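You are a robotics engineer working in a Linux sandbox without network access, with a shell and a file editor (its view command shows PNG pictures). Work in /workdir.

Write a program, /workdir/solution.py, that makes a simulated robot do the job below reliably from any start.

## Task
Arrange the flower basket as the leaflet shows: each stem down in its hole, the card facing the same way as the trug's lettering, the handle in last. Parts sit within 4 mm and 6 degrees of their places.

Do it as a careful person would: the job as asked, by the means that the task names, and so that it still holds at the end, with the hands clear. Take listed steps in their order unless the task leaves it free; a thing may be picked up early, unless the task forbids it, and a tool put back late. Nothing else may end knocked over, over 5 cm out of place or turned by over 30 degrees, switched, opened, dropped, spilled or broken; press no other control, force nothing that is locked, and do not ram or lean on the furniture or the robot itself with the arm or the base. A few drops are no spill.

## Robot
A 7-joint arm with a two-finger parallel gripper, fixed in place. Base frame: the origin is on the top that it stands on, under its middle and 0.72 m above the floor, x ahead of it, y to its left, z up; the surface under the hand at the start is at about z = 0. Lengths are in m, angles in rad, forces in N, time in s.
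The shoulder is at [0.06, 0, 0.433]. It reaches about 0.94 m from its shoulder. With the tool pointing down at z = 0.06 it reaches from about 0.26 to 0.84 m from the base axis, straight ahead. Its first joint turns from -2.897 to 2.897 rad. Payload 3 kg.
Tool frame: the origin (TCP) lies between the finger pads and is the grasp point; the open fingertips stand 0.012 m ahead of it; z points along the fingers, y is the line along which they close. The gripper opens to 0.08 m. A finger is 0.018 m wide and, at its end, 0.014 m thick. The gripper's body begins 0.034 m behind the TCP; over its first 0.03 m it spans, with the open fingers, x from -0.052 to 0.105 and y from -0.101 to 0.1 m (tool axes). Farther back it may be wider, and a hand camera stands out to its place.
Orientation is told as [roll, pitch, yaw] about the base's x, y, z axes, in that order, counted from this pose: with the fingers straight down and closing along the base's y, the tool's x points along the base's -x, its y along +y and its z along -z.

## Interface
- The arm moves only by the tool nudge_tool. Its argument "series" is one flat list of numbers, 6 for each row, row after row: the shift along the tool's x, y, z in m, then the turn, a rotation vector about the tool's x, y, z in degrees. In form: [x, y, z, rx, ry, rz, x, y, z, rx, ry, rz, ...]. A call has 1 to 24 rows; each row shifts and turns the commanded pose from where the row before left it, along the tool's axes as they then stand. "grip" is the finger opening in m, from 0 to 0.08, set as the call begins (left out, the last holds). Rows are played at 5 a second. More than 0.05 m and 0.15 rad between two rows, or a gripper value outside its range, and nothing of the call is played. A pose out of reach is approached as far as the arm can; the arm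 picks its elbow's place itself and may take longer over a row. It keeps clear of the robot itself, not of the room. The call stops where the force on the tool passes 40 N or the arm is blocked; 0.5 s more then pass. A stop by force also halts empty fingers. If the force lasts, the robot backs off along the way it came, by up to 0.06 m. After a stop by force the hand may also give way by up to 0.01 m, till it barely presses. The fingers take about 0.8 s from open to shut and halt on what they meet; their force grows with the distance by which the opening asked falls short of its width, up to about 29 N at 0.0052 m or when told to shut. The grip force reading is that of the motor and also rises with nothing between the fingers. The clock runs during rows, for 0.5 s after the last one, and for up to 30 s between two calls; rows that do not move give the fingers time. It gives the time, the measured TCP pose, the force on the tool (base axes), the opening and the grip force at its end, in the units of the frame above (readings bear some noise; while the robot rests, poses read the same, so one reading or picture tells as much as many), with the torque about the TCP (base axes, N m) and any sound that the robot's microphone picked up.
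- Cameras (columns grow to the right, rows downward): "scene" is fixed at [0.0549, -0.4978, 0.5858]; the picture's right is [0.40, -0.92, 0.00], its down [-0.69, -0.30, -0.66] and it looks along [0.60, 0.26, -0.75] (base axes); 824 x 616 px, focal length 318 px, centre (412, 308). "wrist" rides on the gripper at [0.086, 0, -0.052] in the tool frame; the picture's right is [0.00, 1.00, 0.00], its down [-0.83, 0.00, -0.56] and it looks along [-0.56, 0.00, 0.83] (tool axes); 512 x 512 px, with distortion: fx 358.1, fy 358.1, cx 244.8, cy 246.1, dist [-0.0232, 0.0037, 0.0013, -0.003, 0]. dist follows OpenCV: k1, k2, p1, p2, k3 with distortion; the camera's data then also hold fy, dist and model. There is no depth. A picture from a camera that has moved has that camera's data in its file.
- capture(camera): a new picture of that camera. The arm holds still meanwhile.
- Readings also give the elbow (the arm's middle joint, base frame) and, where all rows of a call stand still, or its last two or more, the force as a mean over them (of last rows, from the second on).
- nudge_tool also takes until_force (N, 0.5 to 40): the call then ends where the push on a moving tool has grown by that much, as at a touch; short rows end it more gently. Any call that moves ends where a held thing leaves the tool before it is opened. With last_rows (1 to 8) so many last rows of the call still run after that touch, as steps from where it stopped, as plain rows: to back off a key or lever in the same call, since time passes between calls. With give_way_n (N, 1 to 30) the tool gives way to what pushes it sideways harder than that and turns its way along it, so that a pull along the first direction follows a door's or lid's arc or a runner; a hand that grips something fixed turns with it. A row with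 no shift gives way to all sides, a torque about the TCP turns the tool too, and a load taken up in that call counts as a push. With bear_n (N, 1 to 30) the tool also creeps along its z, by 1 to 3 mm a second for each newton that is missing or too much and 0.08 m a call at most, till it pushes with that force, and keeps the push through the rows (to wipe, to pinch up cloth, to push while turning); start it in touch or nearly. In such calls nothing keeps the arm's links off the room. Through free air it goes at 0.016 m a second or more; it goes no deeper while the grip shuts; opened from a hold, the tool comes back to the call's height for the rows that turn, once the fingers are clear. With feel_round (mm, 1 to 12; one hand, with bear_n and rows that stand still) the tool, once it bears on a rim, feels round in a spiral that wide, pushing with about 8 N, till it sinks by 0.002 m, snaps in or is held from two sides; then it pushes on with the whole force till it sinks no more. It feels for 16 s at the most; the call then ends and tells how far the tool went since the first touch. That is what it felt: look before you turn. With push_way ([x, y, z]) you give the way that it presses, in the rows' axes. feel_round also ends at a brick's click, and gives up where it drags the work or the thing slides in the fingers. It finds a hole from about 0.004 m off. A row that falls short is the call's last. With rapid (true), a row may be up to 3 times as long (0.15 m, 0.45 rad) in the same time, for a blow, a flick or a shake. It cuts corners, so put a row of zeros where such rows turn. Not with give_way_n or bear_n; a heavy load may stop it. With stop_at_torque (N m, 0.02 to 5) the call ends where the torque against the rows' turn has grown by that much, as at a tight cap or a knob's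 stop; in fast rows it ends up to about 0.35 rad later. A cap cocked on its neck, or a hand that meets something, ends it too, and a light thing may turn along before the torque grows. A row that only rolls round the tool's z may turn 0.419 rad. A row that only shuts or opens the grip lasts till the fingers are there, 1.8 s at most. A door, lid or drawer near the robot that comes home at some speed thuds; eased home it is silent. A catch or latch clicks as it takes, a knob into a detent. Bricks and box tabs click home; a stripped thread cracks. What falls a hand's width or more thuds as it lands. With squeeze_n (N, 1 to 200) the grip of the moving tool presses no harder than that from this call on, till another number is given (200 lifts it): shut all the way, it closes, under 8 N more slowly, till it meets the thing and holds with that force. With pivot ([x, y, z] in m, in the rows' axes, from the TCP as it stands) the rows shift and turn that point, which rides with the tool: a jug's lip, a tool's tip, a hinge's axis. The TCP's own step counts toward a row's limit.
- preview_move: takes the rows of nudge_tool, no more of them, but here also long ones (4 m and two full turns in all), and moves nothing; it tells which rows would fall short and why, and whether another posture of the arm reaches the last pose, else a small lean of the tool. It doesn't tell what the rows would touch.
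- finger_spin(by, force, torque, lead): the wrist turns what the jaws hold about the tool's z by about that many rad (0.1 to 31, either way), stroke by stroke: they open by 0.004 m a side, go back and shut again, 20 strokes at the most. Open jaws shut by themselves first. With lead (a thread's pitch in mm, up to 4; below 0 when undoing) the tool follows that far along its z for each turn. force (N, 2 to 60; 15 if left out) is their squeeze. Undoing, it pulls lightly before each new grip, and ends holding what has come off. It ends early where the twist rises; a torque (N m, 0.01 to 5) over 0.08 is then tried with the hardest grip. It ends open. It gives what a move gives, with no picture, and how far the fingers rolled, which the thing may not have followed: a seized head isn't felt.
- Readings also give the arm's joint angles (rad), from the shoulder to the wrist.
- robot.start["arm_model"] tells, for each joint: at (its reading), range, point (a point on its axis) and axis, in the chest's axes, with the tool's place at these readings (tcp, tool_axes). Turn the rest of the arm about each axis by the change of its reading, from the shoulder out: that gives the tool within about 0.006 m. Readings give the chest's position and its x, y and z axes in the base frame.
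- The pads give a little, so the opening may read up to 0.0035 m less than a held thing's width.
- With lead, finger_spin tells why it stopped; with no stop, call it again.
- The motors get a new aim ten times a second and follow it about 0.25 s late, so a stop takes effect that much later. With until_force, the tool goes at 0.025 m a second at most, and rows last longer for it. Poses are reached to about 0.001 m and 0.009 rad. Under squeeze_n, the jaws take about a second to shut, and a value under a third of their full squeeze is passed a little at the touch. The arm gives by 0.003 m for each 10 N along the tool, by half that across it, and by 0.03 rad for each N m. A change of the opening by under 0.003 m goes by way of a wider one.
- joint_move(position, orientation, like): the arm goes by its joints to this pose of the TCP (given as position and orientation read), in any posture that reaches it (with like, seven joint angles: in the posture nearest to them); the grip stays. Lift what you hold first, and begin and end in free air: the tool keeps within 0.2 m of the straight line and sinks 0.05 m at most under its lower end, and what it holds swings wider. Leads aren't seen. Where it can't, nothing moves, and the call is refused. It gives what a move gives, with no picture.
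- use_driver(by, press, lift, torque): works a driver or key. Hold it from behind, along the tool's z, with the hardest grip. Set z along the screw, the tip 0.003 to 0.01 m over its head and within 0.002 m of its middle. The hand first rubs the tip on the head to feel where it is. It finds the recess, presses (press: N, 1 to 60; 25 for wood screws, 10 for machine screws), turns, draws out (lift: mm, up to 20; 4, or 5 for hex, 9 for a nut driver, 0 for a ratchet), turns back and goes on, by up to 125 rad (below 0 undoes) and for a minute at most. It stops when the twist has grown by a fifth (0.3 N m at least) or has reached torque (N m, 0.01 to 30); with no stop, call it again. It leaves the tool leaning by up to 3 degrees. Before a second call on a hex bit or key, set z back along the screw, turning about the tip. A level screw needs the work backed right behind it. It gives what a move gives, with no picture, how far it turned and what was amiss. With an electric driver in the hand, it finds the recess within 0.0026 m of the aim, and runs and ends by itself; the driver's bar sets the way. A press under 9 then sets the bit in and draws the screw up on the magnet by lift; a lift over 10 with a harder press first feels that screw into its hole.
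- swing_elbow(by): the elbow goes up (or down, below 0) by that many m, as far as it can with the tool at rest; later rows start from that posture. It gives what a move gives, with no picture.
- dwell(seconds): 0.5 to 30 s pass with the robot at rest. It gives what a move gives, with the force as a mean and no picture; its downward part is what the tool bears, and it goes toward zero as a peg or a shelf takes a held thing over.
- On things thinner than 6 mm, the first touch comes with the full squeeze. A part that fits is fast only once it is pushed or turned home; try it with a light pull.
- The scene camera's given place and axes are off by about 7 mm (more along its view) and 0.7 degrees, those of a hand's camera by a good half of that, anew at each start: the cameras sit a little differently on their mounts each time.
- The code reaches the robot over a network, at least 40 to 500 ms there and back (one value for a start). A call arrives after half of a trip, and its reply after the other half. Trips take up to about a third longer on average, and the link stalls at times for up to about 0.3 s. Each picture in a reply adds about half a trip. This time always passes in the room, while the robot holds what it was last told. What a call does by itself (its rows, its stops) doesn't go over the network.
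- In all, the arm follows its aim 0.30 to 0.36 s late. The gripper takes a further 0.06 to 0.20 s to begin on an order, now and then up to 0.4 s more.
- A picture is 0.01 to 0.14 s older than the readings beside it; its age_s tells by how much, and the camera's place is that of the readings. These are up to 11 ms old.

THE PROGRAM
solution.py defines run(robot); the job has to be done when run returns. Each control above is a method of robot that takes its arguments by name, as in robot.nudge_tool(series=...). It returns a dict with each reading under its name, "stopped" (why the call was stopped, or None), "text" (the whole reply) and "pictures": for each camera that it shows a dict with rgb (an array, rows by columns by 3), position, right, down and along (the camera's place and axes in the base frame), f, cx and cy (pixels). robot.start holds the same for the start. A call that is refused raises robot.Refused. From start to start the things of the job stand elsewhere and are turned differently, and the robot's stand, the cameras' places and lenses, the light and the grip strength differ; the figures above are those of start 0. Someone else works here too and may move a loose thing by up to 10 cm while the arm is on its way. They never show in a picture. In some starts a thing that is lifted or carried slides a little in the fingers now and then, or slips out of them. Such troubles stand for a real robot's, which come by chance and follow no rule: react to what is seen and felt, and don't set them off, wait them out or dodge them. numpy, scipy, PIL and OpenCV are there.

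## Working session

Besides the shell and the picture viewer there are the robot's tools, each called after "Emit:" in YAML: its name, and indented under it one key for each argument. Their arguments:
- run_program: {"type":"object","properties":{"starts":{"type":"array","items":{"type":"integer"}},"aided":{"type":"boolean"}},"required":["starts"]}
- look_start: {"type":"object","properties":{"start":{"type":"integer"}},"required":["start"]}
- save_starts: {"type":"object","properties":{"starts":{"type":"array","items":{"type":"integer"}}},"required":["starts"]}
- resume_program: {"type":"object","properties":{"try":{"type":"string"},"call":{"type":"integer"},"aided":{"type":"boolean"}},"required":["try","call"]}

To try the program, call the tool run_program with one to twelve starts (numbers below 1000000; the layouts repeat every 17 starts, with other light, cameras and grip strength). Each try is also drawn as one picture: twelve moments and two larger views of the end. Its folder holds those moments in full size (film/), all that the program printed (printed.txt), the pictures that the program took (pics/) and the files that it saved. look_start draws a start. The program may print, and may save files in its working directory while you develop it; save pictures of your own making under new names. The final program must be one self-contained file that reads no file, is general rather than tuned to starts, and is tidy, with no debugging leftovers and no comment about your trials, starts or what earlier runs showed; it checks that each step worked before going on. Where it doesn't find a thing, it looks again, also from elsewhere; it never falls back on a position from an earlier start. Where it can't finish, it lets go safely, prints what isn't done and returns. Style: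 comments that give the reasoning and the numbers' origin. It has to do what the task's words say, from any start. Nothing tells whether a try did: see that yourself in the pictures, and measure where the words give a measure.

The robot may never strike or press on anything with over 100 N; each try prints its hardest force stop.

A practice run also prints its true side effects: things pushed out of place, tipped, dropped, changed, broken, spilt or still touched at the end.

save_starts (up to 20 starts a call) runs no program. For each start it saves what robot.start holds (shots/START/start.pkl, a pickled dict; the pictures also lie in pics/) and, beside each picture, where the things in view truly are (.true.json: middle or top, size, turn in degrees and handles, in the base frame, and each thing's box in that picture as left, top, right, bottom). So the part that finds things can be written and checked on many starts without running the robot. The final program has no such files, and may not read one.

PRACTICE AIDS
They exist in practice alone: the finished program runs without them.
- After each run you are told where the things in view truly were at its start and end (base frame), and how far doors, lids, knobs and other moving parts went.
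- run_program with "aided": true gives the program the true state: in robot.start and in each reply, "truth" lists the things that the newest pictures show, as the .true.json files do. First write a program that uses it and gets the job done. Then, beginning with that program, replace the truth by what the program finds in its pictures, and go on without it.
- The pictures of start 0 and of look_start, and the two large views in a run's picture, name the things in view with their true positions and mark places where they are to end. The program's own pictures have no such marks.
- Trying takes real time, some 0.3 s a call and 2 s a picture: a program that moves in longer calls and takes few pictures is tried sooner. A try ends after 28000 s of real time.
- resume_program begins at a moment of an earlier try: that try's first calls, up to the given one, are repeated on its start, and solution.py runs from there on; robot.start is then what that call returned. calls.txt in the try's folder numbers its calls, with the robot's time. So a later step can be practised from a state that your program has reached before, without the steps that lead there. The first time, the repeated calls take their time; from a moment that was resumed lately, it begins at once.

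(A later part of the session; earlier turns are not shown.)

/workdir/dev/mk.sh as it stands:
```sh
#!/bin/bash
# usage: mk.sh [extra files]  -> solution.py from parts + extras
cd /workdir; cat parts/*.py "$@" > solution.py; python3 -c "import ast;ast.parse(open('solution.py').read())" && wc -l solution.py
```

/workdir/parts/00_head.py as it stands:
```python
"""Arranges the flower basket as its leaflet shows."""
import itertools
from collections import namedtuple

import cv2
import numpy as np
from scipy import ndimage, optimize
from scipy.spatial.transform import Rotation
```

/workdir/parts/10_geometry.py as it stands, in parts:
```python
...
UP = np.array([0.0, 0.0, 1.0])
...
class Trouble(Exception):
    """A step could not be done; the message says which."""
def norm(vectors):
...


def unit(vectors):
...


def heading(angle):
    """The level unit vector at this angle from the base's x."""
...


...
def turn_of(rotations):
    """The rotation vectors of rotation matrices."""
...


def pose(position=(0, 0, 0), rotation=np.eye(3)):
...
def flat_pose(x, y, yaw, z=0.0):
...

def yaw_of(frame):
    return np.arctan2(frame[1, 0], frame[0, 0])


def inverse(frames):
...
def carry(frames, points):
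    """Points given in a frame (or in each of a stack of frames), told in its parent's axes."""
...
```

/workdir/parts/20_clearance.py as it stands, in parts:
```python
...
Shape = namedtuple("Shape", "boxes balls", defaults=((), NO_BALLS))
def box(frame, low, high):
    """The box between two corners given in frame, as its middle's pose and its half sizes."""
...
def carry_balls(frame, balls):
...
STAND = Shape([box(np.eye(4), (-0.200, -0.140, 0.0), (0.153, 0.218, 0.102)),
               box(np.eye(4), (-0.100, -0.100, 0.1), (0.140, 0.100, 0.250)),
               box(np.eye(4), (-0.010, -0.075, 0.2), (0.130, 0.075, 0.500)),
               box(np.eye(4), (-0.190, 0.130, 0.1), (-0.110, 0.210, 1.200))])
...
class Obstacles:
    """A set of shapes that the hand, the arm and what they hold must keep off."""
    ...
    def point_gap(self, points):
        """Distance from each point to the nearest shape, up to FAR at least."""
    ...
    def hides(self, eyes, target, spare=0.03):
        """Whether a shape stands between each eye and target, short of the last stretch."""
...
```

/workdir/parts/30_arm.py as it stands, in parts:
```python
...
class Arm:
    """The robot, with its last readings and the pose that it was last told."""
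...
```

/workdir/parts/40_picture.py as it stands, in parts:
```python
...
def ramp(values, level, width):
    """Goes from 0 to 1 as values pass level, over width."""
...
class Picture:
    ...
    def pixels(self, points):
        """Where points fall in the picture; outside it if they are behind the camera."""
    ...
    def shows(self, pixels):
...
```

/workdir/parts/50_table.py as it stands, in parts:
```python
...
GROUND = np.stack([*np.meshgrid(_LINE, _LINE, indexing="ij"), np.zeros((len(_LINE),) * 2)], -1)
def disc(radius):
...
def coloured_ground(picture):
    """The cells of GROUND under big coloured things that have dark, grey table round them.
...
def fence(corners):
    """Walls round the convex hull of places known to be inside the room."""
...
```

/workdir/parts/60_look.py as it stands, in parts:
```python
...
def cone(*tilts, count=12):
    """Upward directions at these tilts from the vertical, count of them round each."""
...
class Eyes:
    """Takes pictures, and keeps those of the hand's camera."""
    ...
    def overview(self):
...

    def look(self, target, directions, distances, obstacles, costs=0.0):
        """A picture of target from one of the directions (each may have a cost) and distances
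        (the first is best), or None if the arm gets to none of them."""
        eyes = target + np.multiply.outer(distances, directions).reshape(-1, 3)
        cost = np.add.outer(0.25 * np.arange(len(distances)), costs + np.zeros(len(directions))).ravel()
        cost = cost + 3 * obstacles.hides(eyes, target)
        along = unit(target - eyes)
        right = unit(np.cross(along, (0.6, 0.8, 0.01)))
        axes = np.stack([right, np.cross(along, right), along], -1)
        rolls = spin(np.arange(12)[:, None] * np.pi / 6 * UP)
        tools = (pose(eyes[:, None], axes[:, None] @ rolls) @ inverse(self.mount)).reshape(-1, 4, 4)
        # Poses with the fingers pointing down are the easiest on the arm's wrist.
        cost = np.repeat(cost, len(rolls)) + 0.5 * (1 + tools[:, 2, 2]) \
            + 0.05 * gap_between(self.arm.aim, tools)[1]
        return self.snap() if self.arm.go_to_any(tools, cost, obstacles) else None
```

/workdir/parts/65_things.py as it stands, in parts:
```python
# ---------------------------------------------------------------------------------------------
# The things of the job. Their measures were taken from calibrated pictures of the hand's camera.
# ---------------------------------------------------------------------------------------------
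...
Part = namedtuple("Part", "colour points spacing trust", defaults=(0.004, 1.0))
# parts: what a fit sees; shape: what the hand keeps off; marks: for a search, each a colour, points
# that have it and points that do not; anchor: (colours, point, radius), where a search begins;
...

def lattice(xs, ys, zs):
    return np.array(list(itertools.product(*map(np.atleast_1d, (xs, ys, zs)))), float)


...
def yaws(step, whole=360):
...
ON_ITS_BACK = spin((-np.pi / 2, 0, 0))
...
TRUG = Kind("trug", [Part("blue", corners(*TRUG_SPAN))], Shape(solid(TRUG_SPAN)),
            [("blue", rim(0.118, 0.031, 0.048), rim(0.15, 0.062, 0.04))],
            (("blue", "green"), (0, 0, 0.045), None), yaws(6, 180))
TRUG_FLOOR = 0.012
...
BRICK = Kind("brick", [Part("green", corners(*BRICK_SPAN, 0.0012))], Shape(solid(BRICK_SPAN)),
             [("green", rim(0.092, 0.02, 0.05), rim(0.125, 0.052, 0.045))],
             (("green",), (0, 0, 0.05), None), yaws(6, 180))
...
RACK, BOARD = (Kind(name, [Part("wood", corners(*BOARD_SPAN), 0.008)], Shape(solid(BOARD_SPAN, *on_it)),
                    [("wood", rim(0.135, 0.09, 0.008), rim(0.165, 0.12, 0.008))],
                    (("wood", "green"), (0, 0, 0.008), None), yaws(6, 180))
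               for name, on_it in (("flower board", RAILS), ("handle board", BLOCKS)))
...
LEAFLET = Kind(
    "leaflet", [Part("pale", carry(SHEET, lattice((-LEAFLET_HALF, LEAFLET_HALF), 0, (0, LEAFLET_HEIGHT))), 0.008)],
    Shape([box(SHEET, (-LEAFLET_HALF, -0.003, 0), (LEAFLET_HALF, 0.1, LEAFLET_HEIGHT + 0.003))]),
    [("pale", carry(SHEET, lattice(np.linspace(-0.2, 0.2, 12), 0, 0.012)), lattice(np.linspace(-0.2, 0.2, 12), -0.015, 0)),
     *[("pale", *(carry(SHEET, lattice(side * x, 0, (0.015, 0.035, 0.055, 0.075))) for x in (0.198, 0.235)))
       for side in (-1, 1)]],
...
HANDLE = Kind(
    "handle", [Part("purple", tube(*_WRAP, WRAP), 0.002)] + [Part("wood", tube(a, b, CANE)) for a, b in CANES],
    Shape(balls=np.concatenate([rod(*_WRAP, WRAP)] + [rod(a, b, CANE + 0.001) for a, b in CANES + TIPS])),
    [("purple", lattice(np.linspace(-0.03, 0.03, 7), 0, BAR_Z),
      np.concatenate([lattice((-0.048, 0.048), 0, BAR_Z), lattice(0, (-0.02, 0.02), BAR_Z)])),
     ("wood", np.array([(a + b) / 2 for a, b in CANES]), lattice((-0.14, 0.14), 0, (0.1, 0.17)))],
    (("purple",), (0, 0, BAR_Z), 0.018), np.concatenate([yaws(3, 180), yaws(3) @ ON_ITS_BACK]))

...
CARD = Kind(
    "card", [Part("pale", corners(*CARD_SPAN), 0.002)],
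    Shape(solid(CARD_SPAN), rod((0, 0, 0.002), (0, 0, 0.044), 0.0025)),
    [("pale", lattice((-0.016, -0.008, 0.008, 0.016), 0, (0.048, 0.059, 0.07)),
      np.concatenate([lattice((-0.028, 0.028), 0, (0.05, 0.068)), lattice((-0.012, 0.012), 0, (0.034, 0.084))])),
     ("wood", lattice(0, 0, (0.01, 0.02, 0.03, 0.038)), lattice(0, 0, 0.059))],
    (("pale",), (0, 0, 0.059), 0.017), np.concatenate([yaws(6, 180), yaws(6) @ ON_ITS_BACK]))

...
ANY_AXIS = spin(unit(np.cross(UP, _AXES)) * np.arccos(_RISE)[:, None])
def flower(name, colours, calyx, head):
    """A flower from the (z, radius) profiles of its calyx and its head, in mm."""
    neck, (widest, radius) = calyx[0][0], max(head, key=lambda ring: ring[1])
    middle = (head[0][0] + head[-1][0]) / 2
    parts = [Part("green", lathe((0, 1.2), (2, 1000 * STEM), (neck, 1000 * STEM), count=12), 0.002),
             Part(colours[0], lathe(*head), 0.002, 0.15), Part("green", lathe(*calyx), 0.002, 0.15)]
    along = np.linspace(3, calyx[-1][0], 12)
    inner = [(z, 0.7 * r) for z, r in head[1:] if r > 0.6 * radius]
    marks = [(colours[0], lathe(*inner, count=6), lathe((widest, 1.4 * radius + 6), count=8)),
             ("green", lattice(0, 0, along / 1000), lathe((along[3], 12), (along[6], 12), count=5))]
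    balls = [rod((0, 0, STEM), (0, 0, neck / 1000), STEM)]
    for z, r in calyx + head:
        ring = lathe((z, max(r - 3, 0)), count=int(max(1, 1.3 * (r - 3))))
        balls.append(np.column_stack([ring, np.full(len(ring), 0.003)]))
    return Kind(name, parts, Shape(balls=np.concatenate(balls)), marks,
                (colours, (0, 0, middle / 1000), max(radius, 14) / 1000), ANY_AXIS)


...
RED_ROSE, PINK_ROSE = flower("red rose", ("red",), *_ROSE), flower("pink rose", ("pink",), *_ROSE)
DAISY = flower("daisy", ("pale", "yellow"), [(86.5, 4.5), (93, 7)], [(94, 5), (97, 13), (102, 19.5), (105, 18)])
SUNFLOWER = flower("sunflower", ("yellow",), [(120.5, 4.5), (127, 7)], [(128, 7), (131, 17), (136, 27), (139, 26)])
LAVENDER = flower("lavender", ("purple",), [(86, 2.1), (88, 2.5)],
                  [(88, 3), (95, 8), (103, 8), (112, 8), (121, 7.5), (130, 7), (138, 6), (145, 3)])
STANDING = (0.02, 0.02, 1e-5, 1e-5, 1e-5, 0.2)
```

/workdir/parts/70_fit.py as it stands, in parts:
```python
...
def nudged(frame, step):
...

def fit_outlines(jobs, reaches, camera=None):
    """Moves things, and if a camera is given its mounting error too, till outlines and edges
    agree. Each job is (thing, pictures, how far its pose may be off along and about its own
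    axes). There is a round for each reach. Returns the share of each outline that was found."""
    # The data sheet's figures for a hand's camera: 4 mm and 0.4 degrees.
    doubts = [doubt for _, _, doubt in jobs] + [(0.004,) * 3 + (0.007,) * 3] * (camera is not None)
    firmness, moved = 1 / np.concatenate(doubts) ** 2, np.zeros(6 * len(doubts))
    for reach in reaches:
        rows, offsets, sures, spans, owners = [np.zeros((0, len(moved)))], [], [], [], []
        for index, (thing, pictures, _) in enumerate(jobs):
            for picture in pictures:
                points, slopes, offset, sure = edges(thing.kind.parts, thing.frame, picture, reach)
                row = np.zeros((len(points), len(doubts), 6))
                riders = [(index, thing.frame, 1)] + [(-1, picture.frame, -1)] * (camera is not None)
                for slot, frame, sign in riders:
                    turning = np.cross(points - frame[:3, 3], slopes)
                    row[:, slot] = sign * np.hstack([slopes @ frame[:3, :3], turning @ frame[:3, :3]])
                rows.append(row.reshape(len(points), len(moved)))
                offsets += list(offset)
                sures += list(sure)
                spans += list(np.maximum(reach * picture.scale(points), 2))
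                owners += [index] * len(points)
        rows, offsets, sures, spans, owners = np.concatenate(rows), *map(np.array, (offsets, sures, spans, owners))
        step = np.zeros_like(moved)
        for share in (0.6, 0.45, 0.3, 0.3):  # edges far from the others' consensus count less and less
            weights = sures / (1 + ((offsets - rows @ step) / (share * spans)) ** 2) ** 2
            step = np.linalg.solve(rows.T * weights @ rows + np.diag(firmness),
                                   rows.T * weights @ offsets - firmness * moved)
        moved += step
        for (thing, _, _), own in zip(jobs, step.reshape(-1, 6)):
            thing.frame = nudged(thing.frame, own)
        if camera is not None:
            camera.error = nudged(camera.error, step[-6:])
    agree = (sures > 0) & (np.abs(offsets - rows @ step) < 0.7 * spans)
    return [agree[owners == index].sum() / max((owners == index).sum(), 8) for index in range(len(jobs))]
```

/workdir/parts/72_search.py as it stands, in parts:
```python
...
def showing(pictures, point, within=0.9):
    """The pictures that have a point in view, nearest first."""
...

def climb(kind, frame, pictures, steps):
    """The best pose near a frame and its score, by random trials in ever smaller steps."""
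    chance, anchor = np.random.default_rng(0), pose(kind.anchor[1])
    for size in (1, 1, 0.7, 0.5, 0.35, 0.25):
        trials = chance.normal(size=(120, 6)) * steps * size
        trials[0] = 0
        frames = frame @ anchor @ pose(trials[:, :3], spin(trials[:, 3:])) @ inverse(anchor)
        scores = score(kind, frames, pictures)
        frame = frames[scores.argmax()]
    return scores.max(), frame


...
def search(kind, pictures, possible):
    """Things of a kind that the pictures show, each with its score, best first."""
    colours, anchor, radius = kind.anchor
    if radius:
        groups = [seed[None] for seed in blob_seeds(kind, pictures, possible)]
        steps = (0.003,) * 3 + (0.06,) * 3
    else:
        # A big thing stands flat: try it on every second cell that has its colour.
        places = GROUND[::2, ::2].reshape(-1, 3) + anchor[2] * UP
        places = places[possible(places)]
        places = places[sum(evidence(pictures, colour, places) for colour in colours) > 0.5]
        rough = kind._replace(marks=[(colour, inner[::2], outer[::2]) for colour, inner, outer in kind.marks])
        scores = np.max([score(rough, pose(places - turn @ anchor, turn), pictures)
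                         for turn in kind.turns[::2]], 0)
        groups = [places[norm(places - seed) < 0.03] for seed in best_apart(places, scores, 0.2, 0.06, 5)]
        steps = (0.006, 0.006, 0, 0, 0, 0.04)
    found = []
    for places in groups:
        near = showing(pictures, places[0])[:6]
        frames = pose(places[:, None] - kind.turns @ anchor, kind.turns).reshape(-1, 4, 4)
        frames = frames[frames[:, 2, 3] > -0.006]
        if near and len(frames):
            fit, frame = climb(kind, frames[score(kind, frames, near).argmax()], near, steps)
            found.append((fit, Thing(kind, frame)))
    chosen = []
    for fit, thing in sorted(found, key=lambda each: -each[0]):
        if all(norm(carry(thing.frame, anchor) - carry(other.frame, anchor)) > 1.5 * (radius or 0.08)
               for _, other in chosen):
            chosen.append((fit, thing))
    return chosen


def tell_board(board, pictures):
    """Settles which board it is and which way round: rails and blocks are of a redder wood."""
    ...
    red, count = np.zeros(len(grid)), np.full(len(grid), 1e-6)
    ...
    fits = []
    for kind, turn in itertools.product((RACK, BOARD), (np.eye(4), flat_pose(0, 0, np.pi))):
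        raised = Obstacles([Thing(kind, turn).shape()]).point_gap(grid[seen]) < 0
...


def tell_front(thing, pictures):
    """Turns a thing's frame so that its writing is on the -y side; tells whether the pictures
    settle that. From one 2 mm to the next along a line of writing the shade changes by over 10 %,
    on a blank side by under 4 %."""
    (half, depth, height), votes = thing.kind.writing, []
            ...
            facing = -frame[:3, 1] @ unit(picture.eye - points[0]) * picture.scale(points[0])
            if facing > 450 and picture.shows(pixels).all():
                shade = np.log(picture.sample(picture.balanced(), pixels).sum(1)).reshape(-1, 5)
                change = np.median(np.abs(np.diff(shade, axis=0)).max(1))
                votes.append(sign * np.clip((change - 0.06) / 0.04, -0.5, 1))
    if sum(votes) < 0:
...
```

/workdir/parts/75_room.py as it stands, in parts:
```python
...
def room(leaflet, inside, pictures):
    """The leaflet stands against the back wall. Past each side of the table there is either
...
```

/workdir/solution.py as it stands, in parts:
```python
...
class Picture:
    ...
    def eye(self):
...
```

View /workdir/tmp/a.png

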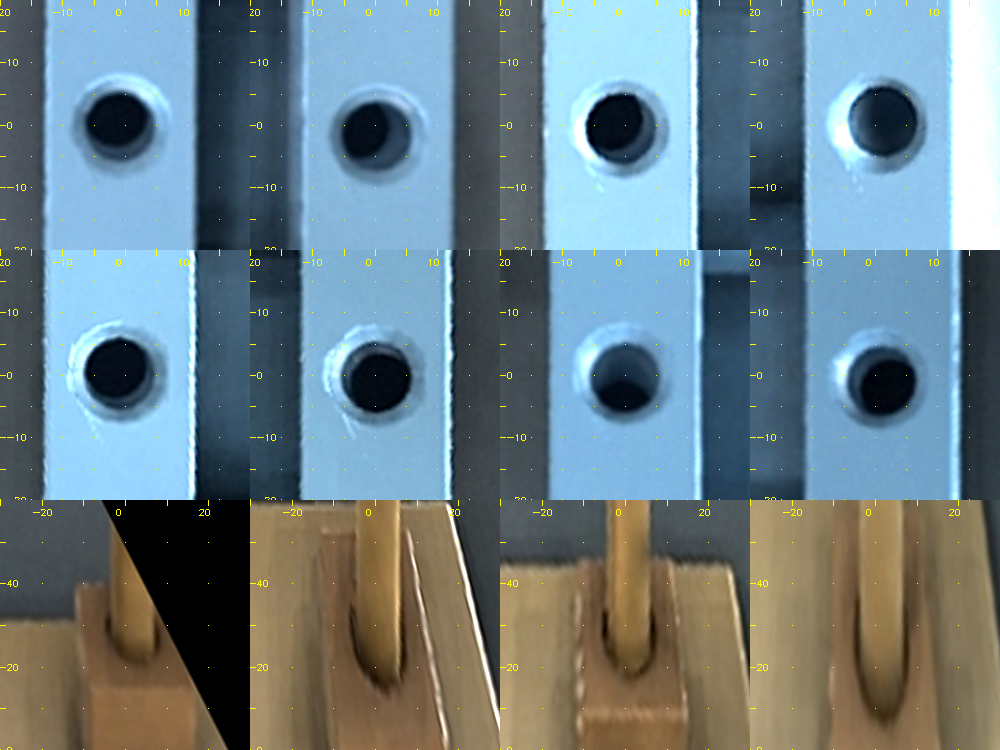

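```bash
cd /workdir; python3 - <<'E'
import re
def sub(f,a,b,n=1):
    s=open(f).read(); assert a in s,(f,a); open(f,'w').write(s.replace(a,b) if n==0 else s.replace(a,b,n))
sub('parts/00_head.py','from collections import namedtuple\n','from collections import namedtuple\nfrom dataclasses import dataclass, replace\n')
sub('parts/10_geometry.py','''def yaw_of(frame):''','''HALF_TURN = flat_pose(0, 0, np.pi)


def yaw_of(frame):''')
f='parts/65_things.py'
s=open(f).read()
a=s.index('# parts: what a fit sees'); b=s.index('def lattice')
s=s[:a]+'''

@dataclass(eq=False)
class Kind:
    name: str
    parts: list        # what a fit sees
    shape: Shape       # what the hand keeps off
    marks: list        # for a search: each a colour, points that have it, and points that do not
    anchor: tuple      # where a search begins: colours, point, and radius (None: stands flat)
    turns: np.ndarray  # the orientations that a search tries
    end_on: tuple = (1, 0, 0)  # how badly it shows from along each of its axes
    writing: tuple = None      # half length, -y and z of its line of writing


@dataclass(eq=False)
class Thing:
    kind: Kind
    frame: np.ndarray

    def shape(self, frame=None):
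        frame = self.frame if frame is None else frame
        boxes, balls = self.kind.shape
        return Shape([(frame @ own, half) for own, half in boxes], carry_balls(frame, balls))

    @property
    def anchor(self):
        return carry(self.frame, self.kind.anchor[1])

    @property
    def points(self):
        return carry(self.frame, np.concatenate([part.points for part in self.kind.parts]))

    @property
    def middle(self):
        return (self.points.min(0) + self.points.max(0)) / 2


'''+s[b:]
s=s.replace('''(("blue", "green"), (0, 0, 0.045), None), yaws(6, 180))''','''(("blue", "green"), (0, 0, 0.045), None), yaws(6, 180), writing=(0.05, 0.0375, 0.026))''')
s=s.replace('''np.concatenate([yaws(3, 180), yaws(3) @ ON_ITS_BACK]))''','''np.concatenate([yaws(3, 180), yaws(3) @ ON_ITS_BACK]),
    end_on=(1.5, 0, 1.5))''')
s=s.replace('''np.concatenate([yaws(6, 180), yaws(6) @ ON_ITS_BACK]))''','''np.concatenate([yaws(6, 180), yaws(6) @ ON_ITS_BACK]),
    end_on=(1.5, 0, 2), writing=(0.016, 0.0015, 0.053))''')
s=s.replace('''max(radius, 14) / 1000), ANY_AXIS)''','''max(radius, 14) / 1000), ANY_AXIS, end_on=(0, 0, 2))''')
s=s.replace('STANDING = (0.02, 0.02, 1e-5, 1e-5, 1e-5, 0.2)\n','')
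open(f,'w').write(s)
sub('parts/72_search.py','kind._replace(marks=','replace(kind, marks=')
sub('parts/72_search.py','(np.eye(4), flat_pose(0, 0, np.pi))','(np.eye(4), HALF_TURN)')
sub('parts/72_search.py','''From one 2 mm to the next along a line of writing the shade changes by over 10 %,
    on a blank side by under 4 %.''','''From one 2 mm to the next along a line of writing the shade changes by 7 % or
    more, on a blank side by under 3 %.''')
sub('parts/72_search.py','facing > 450','facing > 550')
sub('parts/72_search.py','(change - 0.06) / 0.04','(change - 0.045) / 0.03')
sub('parts/72_search.py','''        if all(norm(carry(thing.frame, anchor) - carry(other.frame, anchor)) > 1.5 * (radius or 0.08)
               for _, other in chosen):''','''        if all(norm(thing.anchor - other.anchor) > 1.5 * (radius or 0.08) for _, other in chosen):''')
f='parts/70_fit.py'
sub(f,'''def fit_outlines(jobs, reaches, camera=None):
    """Moves things, and if a camera is given its mounting error too, till outlines and edges
    agree. Each job is (thing, pictures, how far its pose may be off along and about its own
    axes). There is a round for each reach. Returns the share of each outline that was found."""
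    # The data sheet's figures for a hand's camera: 4 mm and 0.4 degrees.
    doubts = [doubt for _, _, doubt in jobs] + [(0.004,) * 3 + (0.007,) * 3] * (camera is not None)
''','''# A thing, its pictures, and how far its pose may be off along and about the axes of a pivot that
# is given in its own frame.
Fit = namedtuple("Fit", "thing pictures doubts pivot", defaults=(np.eye(4),))
# How far from an outline its edges are looked for, round by round.
REACHES = (0.012, 0.008, 0.005, 0.003, 0.002, 0.001, 0.001)
# The doubts of a thing that stands flat at a known height, and of one that may lie any way.
FLAT, LOOSE = (0.02, 0.02, 1e-5, 1e-5, 1e-5, 0.2), (0.01, 0.01, 0.01, 0.15, 0.15, 0.15)


def fit_outlines(jobs, reaches, camera=None):
    """Moves things, and if a camera is given its mounting error too, till outlines and edges
    agree. Returns the share of each outline that was found."""
    # The data sheet's figures for a hand's camera: 4 mm and 0.4 degrees.
    doubts = [job.doubts for job in jobs] + [(0.004,) * 3 + (0.007,) * 3] * (camera is not None)
''')
sub(f,'for index, (thing, pictures, _) in enumerate(jobs):','for index, (thing, pictures, _, pivot) in enumerate(jobs):')
sub(f,'riders = [(index, thing.frame, 1)]','riders = [(index, thing.frame @ pivot, 1)]')
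sub(f,'''        for (thing, _, _), own in zip(jobs, step.reshape(-1, 6)):
            thing.frame = nudged(thing.frame, own)''','''        for (thing, _, _, pivot), own in zip(jobs, step.reshape(-1, 6)):
            thing.frame = nudged(thing.frame @ pivot, own) @ inverse(pivot)''')
E
cat > parts/80_world.py <<'E'


# ---------------------------------------------------------------------------------------------
# The world: finding the things, and keeping track of them.
# ---------------------------------------------------------------------------------------------

FLOWERS = (SUNFLOWER, DAISY, DAISY, RED_ROSE, RED_ROSE, PINK_ROSE, PINK_ROSE, LAVENDER, LAVENDER)
ARM_REACH = 1.0    # nothing farther from the base than this can be picked up
NEAR = 0.38        # a picture from within this shows a thing to about 1 mm


def note(*words):
    pass


class World:
    """What is known of the room and of the things in it, and the looking that finds it out."""

    def __init__(self, arm, eyes):
        self.arm, self.eyes = arm, eyes
        self.things, self.walls = [], Shape()
        self.unseen = 0.27  # how high things not yet found may be: at first, the leaflet

    def all_of(self, *kinds):
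        return [thing for thing in self.things if thing.kind in kinds]

    def one(self, kind):
        if not self.all_of(kind):
            raise Trouble(f"the {kind.name} was not found")
        return self.all_of(kind)[0]

    def obstacles(self, *without, floor=0.0):
        slab = Shape([box(np.eye(4), (-3, -3, -1), (3, 3, floor))])
        return Obstacles([STAND, slab, self.walls]
                         + [thing.shape() for thing in self.things if thing not in without])

    def vacant(self, *without):
        """A test for places that are in the room and in no known thing."""
        taken = self.obstacles(*without, floor=-0.1)
        # The room's walls are drawn inward to be safe, so a thing may seem to be a little in one.
        inside = Obstacles(shape for shape in taken.shapes if shape is not self.walls)
        return lambda places: (norm(places) < ARM_REACH) & (inside.point_gap(places) > 0.003) \
            & (taken.point_gap(places) > -0.02)

    # -- Looking -------------------------------------------------------------------------------

    def look(self, target, directions, distances, costs, *without):
        clear_of = self.obstacles(floor=self.unseen)
        return self.eyes.look(target, directions, distances, clear_of, self.obstacles(*without), costs)

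    def sweep(self, cells, views, distance):
        """Looks till the cells of GROUND have each been seen from so many directions."""
        spots = GROUND[::3, ::3][cells[::3, ::3]] + 0.015 * UP
        spots = spots[(norm(spots) < ARM_REACH) & (Obstacles([STAND]).point_gap(spots) > 0.02)]
        nearness = np.exp(-0.5 * (norm(spots[:, None] - spots) / (0.22 * distance)) ** 2)
        hopeless, directions = np.zeros(len(spots), bool), cone(0, 0.25, 0.5, 0.7)

        def lacking():
            count, first = np.zeros(len(spots)), np.zeros((len(spots), 3))
            for picture in self.eyes.pictures:
                way = picture.eye - spots
                new = picture.shows(picture.pixels(spots)) & (norm(way) < 1.45 * distance) \
                    & (unit(way)[:, 2] > 0.6) & ((unit(way) * first).sum(1) < 0.95)
                first[new & (count == 0)] = unit(way)[new & (count == 0)]
                count += new
            return np.maximum(views - count, 0) * ~hopeless, first

        lack, first = lacking()
        while (nearness @ lack).max(initial=0) > 5:
            best = (nearness @ lack * (lack > 0)).argmax()
            costs = 0.8 * (1 - directions[:, 2]) + 2 * (directions @ first[best] > 0.9)
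            self.look(spots[best], directions, distance * np.array([1, 1.15, 1.3]), costs)
            before, (lack, first) = lack, lacking()
            note("sweep", spots[best], before.sum(), lack.sum())
            if nearness[best] @ lack > 0.7 * nearness[best] @ before:
                hopeless |= nearness[best] > 0.4
                lack[hopeless] = 0

    def near_views(self, thing, count=2):
        """Pictures of a thing from near and from different sides; it takes those that are lacking."""
        middle, others = thing.middle, self.obstacles(thing)
        points = thing.points[::3]

        def awkward(directions):
            return (directions @ thing.frame[:3, :3]) ** 2 @ thing.kind.end_on

        def repeated(directions, pictures):
            return sum((ramp(directions @ unit(each.eye - middle), 0.85, 0.12) for each in pictures), 0)

        views = []
        for picture in showing(self.eyes.pictures, middle, NEAR):
            direction = unit(picture.eye - middle)
            if awkward(direction) < 0.9 and repeated(direction, views) < 0.5 \
                    and picture.shows(picture.pixels(points)).mean() > 0.9 \
                    and not others.hides(picture.eye[None], middle)[0]:
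                views.append(picture)
        directions = cone(0, 0.3, 0.55, 0.8, 1.0)
        for _ in range(count - len(views)):
            costs = awkward(directions) + 0.8 * (1 - directions[:, 2]) + 3 * repeated(directions, views)
            picture = self.look(middle, directions, (0.26, 0.31, 0.37), costs, thing)
            views += [picture] if picture else []
        return views

    # -- Finding -------------------------------------------------------------------------------

    def confirm(self, thing):
        """Looks at a thing from near, and sets its frame; tells whether it is there."""
        kind, vacant = thing.kind, self.vacant(thing)
        for _ in range(2):
            views, before = self.near_views(thing), thing.frame
            if len(views) < 2:
                return False
            found = search(kind, views, lambda places: vacant(places) & (norm(places - thing.anchor) < 0.05))
            fit, frame = max([climb(kind, before, views)] + [(fit, each.frame) for fit, each in found],
                             key=lambda each: each[0])
            thing.frame = frame if frame[:3, 0] @ before[:3, 0] > 0 else frame @ HALF_TURN
            share, = fit_outlines([Fit(thing, views, LOOSE, pose(kind.anchor[1]))],
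                                  REACHES[2:] if kind.anchor[2] else REACHES)
            note("confirm", thing, len(views), fit, share)
            if fit < 0.4:
                return False
            # The views were chosen for the first guess; if that was far off, choose again.
            if norm(carry(before, kind.anchor[1]) - thing.anchor) < 0.03 and before[:3, 2] @ frame[:3, 2] > 0.8:
                break
        return fit > 0.5 and share > 0.35 and (not kind.writing or self.read(thing))

    def read(self, thing):
        """Settles which side of a thing its writing is on, looking at it squarely if need be."""
        directions = cone(0, 0.3, 0.55, 0.8, 1.0, 1.15)
        for side in (1, -1):
            if tell_front(thing, self.eyes.pictures):
                return True
            self.look(thing.middle, directions, (0.24, 0.3), 4 * side * directions @ thing.frame[:3, 1], thing)
        return tell_front(thing, self.eyes.pictures)

    def find(self, kind, count=1):
        """Searches the pictures so far till count things of a kind are known; tells whether they are."""
        guesses = search(kind, self.eyes.pictures, self.vacant()) if len(self.all_of(kind)) < count else []
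        note("guesses", kind.name, [round(fit, 2) for fit, _ in guesses])
        for fit, guess in guesses[:count + 3]:
            if len(self.all_of(kind)) < count and fit > 0.3 and self.vacant()(guess.anchor[None])[0] \
                    and self.confirm(guess) and self.vacant()(guess.anchor[None])[0]:
                self.things.append(guess)
        return len(self.all_of(kind)) >= count

    def around(self, things, margin):
        """The cells of GROUND within a margin of some things, and inside the room."""
        ground = GROUND + 0.015 * UP
        points = np.concatenate([thing.points for thing in things])
        near = np.min([norm(ground[..., :2] - point[:2]) for point in points[::max(len(points) // 40, 1)]]
                      + [norm(ground[..., :2] - thing.middle[:2]) for thing in things], 0) < margin
        return near & (Obstacles([self.walls]).point_gap(ground) > -0.02)

    # -- The first survey ----------------------------------------------------------------------

    def survey(self):
        self._find_room()
        self._calibrate()
        self._find_parts()

    def _find_room(self):
        """From high up and from over the things only, finds the big things and the walls."""
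        hand = carry(self.arm.tool, lattice((-0.06, 0.11), (-0.104, 0.104), 0))
        inside = np.concatenate([hand, 0.25 * heading(np.arange(12) * np.pi / 6)])
        ground = np.zeros(GROUND.shape[:2], bool)
        # The arm hides part of the table from the scene camera, so that looks again each round.
        for turn, margin in enumerate((3, 12, 24, 40)):
            scene = self.eyes.overview()
            ground |= coloured_ground(scene)
            self.walls = fence(np.concatenate([GROUND[ground], inside]))
            self.sweep(cv2.dilate(ground.astype(np.uint8), disc(margin)) > 0, 1, 0.48)
            if turn and self._place_big_things():
                corners = np.concatenate([thing.points for thing in self.things])
                self.walls = room(self.one(LEAFLET).frame, corners, self.eyes.pictures + [scene])
                return
        raise Trouble("the trug, the boards and the leaflet were not all found")

    def _place_big_things(self):
        pictures, self.things = self.eyes.pictures, []
        off_stand = Obstacles([STAND])

        def candidates(kind, level):
            for fit, thing in search(kind, pictures, lambda at: (norm(at) < 1.1) & (off_stand.point_gap(at) > 0)):
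                if fit > level:
                    share, = fit_outlines([Fit(thing, showing(pictures, thing.anchor)[:5], FLAT)], (0.015, 0.008, 0.004))
                    note("big", thing, fit, share)
                    yield thing

        self.things += itertools.islice(candidates(TRUG, 0.75), 1)
        for board in itertools.islice(candidates(RACK, 0.45), 2):
            if tell_board(board, pictures) > 0.15:
                self.things.append(board)
        if not all(self.all_of(kind) for kind in (TRUG, RACK, BOARD)):
            return False
        # The leaflet faces the robot, with the other things just in front of it.
        others = np.array([thing.middle for thing in self.things] + [np.zeros(3)])
        for leaflet in candidates(LEAFLET, 0.35):
            x, y, _ = carry(inverse(leaflet.frame), others).T
            if y.max() < 0.05 and y[0] > -0.45 and abs(x[0]) < 0.35:
                self.things.append(leaflet)
                return True
        return False

    def _calibrate(self):
        """The trug's sharp edges, seen from all round, show how the camera sits on the hand."""
        trug, board = self.one(TRUG), self.one(BOARD)
        # Till they are seen, the handle and the card are taken to stand in their blocks, where
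        # they are most in the way. Of the rest, a lavender in the rack is highest.
        self.things += [Thing(HANDLE, board.frame @ pose((0, 0.07, 0.008))),
                        Thing(CARD, board.frame @ pose((0, 0.023, 0.008)))]
        self.unseen, directions = 0.16, cone(0, 0.25, 0.5, 0.75, 0.95)
        for wish in unit([(0, -1, 1), (0, 0, 1), (0, 1, 1), (1, 0, 1.5), (-1, 0, 1.5)]):
            self.look(trug.anchor, directions, (0.28, 0.34), 6 * (1 - directions @ trug.frame[:3, :3] @ wish), trug)
        share, = fit_outlines([Fit(trug, showing(self.eyes.pictures, trug.anchor), FLAT)], REACHES, self.eyes.wrist)
        note("calibrated", trug, share, self.eyes.wrist.error[:3, 3], turn_of(self.eyes.wrist.error[:3, :3]))
        if share < 0.4 or not self.read(trug):
            raise Trouble("the trug and its lettering could not be made out")

    def _find_parts(self):
        for thing in self.all_of(HANDLE, CARD):
            if not self.confirm(thing):
                self.things.remove(thing)
        wanted = (BRICK, HANDLE, CARD, *FLOWERS)
        for margin in (0.13, 0.25, 0.45):
            self.sweep(self.around(self.all_of(TRUG, RACK), margin), 2, 0.36)
            if all([self.find(kind, wanted.count(kind)) for kind in dict.fromkeys(wanted)]):
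                break
        for board in self.all_of(RACK, BOARD):
            fit_outlines([Fit(board, showing(self.eyes.pictures, board.anchor)[:6], FLAT)], REACHES[1:5])
        self.unseen = 0.08
E
python3 - <<'E'
def sub(f,a,b,n=1):
    s=open(f).read(); assert a in s,(f,a); open(f,'w').write(s.replace(a,b) if n==0 else s.replace(a,b,n))
f='/workdir/parts/60_look.py'
sub(f,'def look(self, target, directions, distances, obstacles, costs=0.0):','def look(self, target, directions, distances, obstacles, screens, costs):')
sub(f,'''(the first is best), or None if the arm gets to none of them."""''','''(the first is best), or None if the arm gets to none of them. Screens may hide it."""''')
sub(f,'3 * obstacles.hides(eyes, target)','3 * screens.hides(eyes, target)')
f='/workdir/parts/72_search.py'
sub(f,'def climb(kind, frame, pictures, steps):','def climb(kind, frame, pictures):')
sub(f,'''    for size in (1, 1, 0.7''','''    steps = (0.003,) * 3 + (0.06,) * 3 if kind.anchor[2] else (0.006, 0.006, 0, 0, 0, 0.04)
    for size in (1, 1, 0.7''')
sub(f,'''        steps = (0.003,) * 3 + (0.06,) * 3
''','')
sub(f,'''        steps = (0.006, 0.006, 0, 0, 0, 0.04)
''','')
sub(f,'near, steps)','near)')
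sub(f,'''        rough = replace''','''        if not len(places):
            return []
        rough = replace''')
E
cat > dev/x_log.py <<'E'


# ---- development only ----
import pickle as _pickle, time as _time, traceback as _tb
np.set_printoptions(suppress=True,precision=4,linewidth=200)
_LOG=open('log.txt','w'); _S=dict(t=0.0,truth=[],calls=0,pics=[])
_MID={'trug':(0,0,.025),'brick':(0,0,.029),'flower board':(0,0,.017),'handle board':(0,0,.018),'leaflet':(0,.0965,.133),'handle':(0,0,.101),'card':(0,0,.037),'red rose':(0,0,.036),'pink rose':(0,0,.036),'daisy':(0,0,.054),'sunflower':(0,0,.071),'lavender':(0,0,.0725)}
_KEY={'handle':'cane','red rose':'red ch','pink rose':'pink ch','daisy':'daisy','sunflower':'sunfl','lavender':'lavender'}
def _vs(th):
    n=th.kind.name; c=carry(th.frame,_MID[n]); L=[t for t in _S['truth'] if _KEY.get(n,n) in t['name']]
    s='<%s %s z%s'%(n,np.round(c,3),np.round(th.frame[:3,2],2))
    if L:
        t=min(L,key=lambda t:norm(c-t['centre'])); e=1000*(c-t['centre'])
        s+=' err%s'%np.round(e,1) if norm(e)<40 else ' FALSE?'
        s+=' dtilt%.0f'%(np.degrees(np.arccos(np.clip(th.frame[2,2],-1,1)))-t.get('tilt',0))
        if n in('trug','brick','card','handle','leaflet') or 'board' in n: s+=' dyaw%.1f'%((np.degrees(yaw_of(th.frame))-t['yaw']+180)%360-180)
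    return s+'>'
def note(*words):
    def f(w):
        if isinstance(w,Thing): return _vs(w)
        if isinstance(w,(float,np.floating)): return '%.4g'%w
        return str(w)
    print('[%d|%.0f]'%(_S['calls'],_S['t']),*map(f,words),file=_LOG,flush=True)
class _Spy:
    def __init__(s,robot): s.r=robot; s.Refused=robot.Refused; s.start=robot.start; s._take(robot.start)
    def _take(s,o):
        _S['t']=o.get('time',_S['t']) or _S['t']
        new=o.get('truth') or []
        names=[t['name'] for t in new]
        old=[u for u in _S['truth'] if u['name'] not in names or ('chenille' in u['name'] and 'sunfl' not in u['name'] and names.count(u['name'])<2 and all(t['name']!=u['name'] or norm(np.subtract(t['centre'],u['centre']))>0.004 for t in new))]
        _S['truth']=list(new)+old[:40]
    def __getattr__(s,name):
        def call(**k):
            _S['calls']+=1
            try: o=getattr(s.r,name)(**k)
            except s.r.Refused as e:
                note('REFUSED',name,str(e)[:150]); raise
            s._take(o)
            if o.get('stopped'): note('  stopped',name,str(o['stopped'])[:90],o.get('wrist_force'))
            if o.get('sound') or 'thud' in o.get('text',''): note('  SOUND',o.get('sound'))
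            return o
        return call
_snap=Eyes.snap
def _snap2(self):
    p=_snap(self); p.call=_S['calls']; _S['pics'].append(dict(call=p.call,tool=self.arm.tool,width=self.arm.width,joints=self.arm.joints,truth=_S['truth'])); return p
Eyes.snap=_snap2
def _dump(world,name):
    _pickle.dump(dict(things=[(t.kind.name,t.frame) for t in world.things],walls=tuple(world.walls),error=world.eyes.wrist.error,balance=world.eyes.wrist.balance,pics=_S['pics'],truth=_S['truth'],joints=world.arm.joints,call=_S['calls']),open(name,'wb'))
E
cat > dev/x_census.py <<'E'

def run(robot):
    robot=_Spy(robot); arm=Arm(robot); eyes=Eyes(robot,arm); world=World(arm,eyes)
    try: world.survey()
    except Exception: note(_tb.format_exc()); print('EXC')
    for t in world.things: note('FINAL',t)
    note('cpu',_time.process_time(),'pics',len(eyes.pictures))
    print(len(world.things),sum('FALSE' in _vs(t) for t in world.things),len(eyes.pictures))
    _dump(world,'world.pkl')
E
dev/mk.sh dev/x_log.py dev/x_census.py
```

```text
1551 solution.py
```

Emit:
run_program:
  starts: [11,13,16]
  aided: true

```text
start 11: the program ran to its end; ended at 188 s after 72 calls; force stops 0; side effects: none; picture: runs/010_start11/film.png
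truly, at the start (base frame, m): blue wooden trug middle [0.433, -0.015, 0.025], turned -133.0 degrees; green foam brick middle [0.211, -0.317, 0.037], turned -144.0 degrees; red chenille rose middle [0.779, 0.233, 0.023], turned -112.0 degrees; red chenille rose middle [0.333, 0.081, 0.015], turned -59.0 degrees; pink chenille rose middle [0.783, 0.361, 0.015], turned 134.0 degrees; pink chenille rose middle [0.403, 0.103, 0.015], turned -121.0 degrees; white chenille daisy middle [0.461, 0.16, 0.016], turned 75.0 degrees; white chenille daisy middle [0.593, 0.081, 0.016], turned 144.0 degrees; chenille lavender sprig middle [0.736, 0.199, 0.081], turned -134.0 degrees; chenille lavender sprig middle [0.665, 0.127, 0.081], turned -134.0 degrees; chenille sunflower middle [0.531, -0.062, 0.015], turned 145.0 degrees; greeting card pick middle [0.308, -0.322, 0.045], turned -117.0 degrees; cane handle middle [0.35, -0.344, 0.109], turned -117.0 degrees; flower board middle [0.646, 0.214, 0.017], turned -134.0 degrees
truly, at the end (base frame, m): blue wooden trug middle [0.433, -0.015, 0.025], turned -133.0 degrees; green foam brick middle [0.211, -0.317, 0.037], turned -144.0 degrees; red chenille rose middle [0.779, 0.233, 0.023], turned -112.0 degrees; red chenille rose middle [0.333, 0.081, 0.015], turned -59.0 degrees; pink chenille rose middle [0.783, 0.361, 0.015], turned 134.0 degrees; pink chenille rose middle [0.403, 0.103, 0.015], turned -121.0 degrees; white chenille daisy middle [0.461, 0.16, 0.016], turned 75.0 degrees; white chenille daisy middle [0.593, 0.081, 0.016], turned 144.0 degrees; chenille lavender sprig middle [0.736, 0.199, 0.081], turned -134.0 degrees; chenille lavender sprig middle [0.665, 0.127, 0.081], turned -134.0 degrees; chenille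 sunflower middle [0.531, -0.062, 0.015], turned 145.0 degrees; greeting card pick middle [0.308, -0.322, 0.045], turned -117.0 degrees; cane handle middle [0.35, -0.344, 0.109], turned -117.0 degrees; flower board middle [0.646, 0.214, 0.017], turned -134.0 degrees
16 0 29

start 13: the program ran to its end; ended at 179 s after 76 calls; force stops 0; side effects: none; picture: runs/010_start13/film.png
truly, at the start (base frame, m): blue wooden trug middle [0.321, 0.183, 0.025], turned -25.0 degrees; green foam brick middle [0.339, -0.156, 0.037], turned -115.0 degrees; red chenille rose middle [0.44, 0.458, 0.015], turned 14.0 degrees; red chenille rose middle [0.19, 0.606, 0.015], turned 118.0 degrees; pink chenille rose middle [0.387, 0.555, 0.023], turned -28.0 degrees; pink chenille rose middle [0.438, 0.352, 0.015], turned -154.0 degrees; white chenille daisy middle [0.276, 0.672, 0.011], turned 106.0 degrees; white chenille daisy middle [0.196, 0.54, 0.016], turned -15.0 degrees; chenille lavender sprig middle [0.383, 0.506, 0.081], turned -90.0 degrees; chenille lavender sprig middle [0.382, 0.405, 0.081], turned -90.0 degrees; chenille sunflower middle [0.153, 0.349, 0.019], turned -118.0 degrees; greeting card pick middle [0.41, -0.189, 0.045], turned -115.0 degrees; cane handle middle [0.452, -0.208, 0.109], turned -115.0 degrees; basket leaflet middle [0.569, 0.271, 0.133], turned -90.0 degrees; flower board middle [0.308, 0.455, 0.017], turned -90.0 degrees
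truly, at the end (base frame, m): blue wooden trug middle [0.321, 0.183, 0.025], turned -25.0 degrees; green foam brick middle [0.339, -0.156, 0.037], turned -115.0 degrees; red chenille rose middle [0.44, 0.458, 0.015], turned 14.0 degrees; red chenille rose middle [0.19, 0.606, 0.015], turned 118.0 degrees; pink chenille rose middle [0.387, 0.555, 0.023], turned -28.0 degrees; pink chenille rose middle [0.438, 0.352, 0.015], turned -154.0 degrees; white chenille daisy middle [0.276, 0.672, 0.011], turned 106.0 degrees; white chenille daisy middle [0.196, 0.54, 0.016], turned -15.0 degrees; chenille lavender sprig middle [0.383, 0.506, 0.081], turned -90.0 degrees; chenille lavender sprig middle [0.382, 0.405, 0.081], turned -90.0 degrees; chenille sunflower middle [0.153, 0.349, 0.019], turned -118.0 degrees; cane handle middle [0.452, -0.208, 0.109], turned -115.0 degrees; basket leaflet middle [0.569, 0.271, 0.133], turned -90.0 degrees; flower board middle [0.308, 0.455, 0.017], turned -90.0 degrees
16 0 28

start 16: the program ran to its end; ended at 222 s after 76 calls; force stops 0; side effects: none; picture: runs/010_start16/film.png
truly, at the start (base frame, m): blue wooden trug middle [0.316, 0.357, 0.025], turned -89.0 degrees; green foam brick middle [0.307, 0.049, 0.037], turned 68.0 degrees; red chenille rose middle [0.471, 0.74, 0.015], turned -42.0 degrees; red chenille rose middle [0.158, 0.795, 0.015], turned 42.0 degrees; pink chenille rose middle [0.219, 0.506, 0.023], turned 177.0 degrees; pink chenille rose middle [0.246, 0.249, 0.015], turned 131.0 degrees; white chenille daisy middle [0.28, 0.561, 0.02], turned -6.0 degrees; white chenille daisy middle [0.418, 0.454, 0.012], turned 0.0 degrees; chenille lavender sprig middle [0.383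, 0.706, 0.081], turned -90.0 degrees; chenille lavender sprig middle [0.381, 0.605, 0.081], turned -90.0 degrees; chenille sunflower middle [0.1, 0.561, 0.015], turned 168.0 degrees; greeting card pick middle [0.372, 0.006, 0.045], turned -105.0 degrees; cane handle middle [0.417, -0.006, 0.109], turned -105.0 degrees; basket leaflet middle [0.559, 0.474, 0.133], turned -90.0 degrees
truly, at the end (base frame, m): blue wooden trug middle [0.316, 0.357, 0.025], turned -89.0 degrees; green foam brick middle [0.307, 0.049, 0.037], turned 68.0 degrees; red chenille rose middle [0.471, 0.74, 0.015], turned -42.0 degrees; red chenille rose middle [0.158, 0.795, 0.015], turned 42.0 degrees; pink chenille rose middle [0.246, 0.249, 0.015], turned 131.0 degrees; white chenille daisy middle [0.28, 0.561, 0.02], turned -6.0 degrees; chenille lavender sprig middle [0.383, 0.706, 0.081], turned -90.0 degrees; chenille lavender sprig middle [0.381, 0.605, 0.081], turned -90.0 degrees; greeting card pick middle [0.372, 0.006, 0.045], turned -105.0 degrees; cane handle middle [0.417, -0.006, 0.109], turned -105.0 degrees; flower board middle [0.308, 0.655, 0.017], turned -90.0 degrees; basket leaflet middle [0.559, 0.474, 0.133], turned -90.0 degrees
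16 0 31
```

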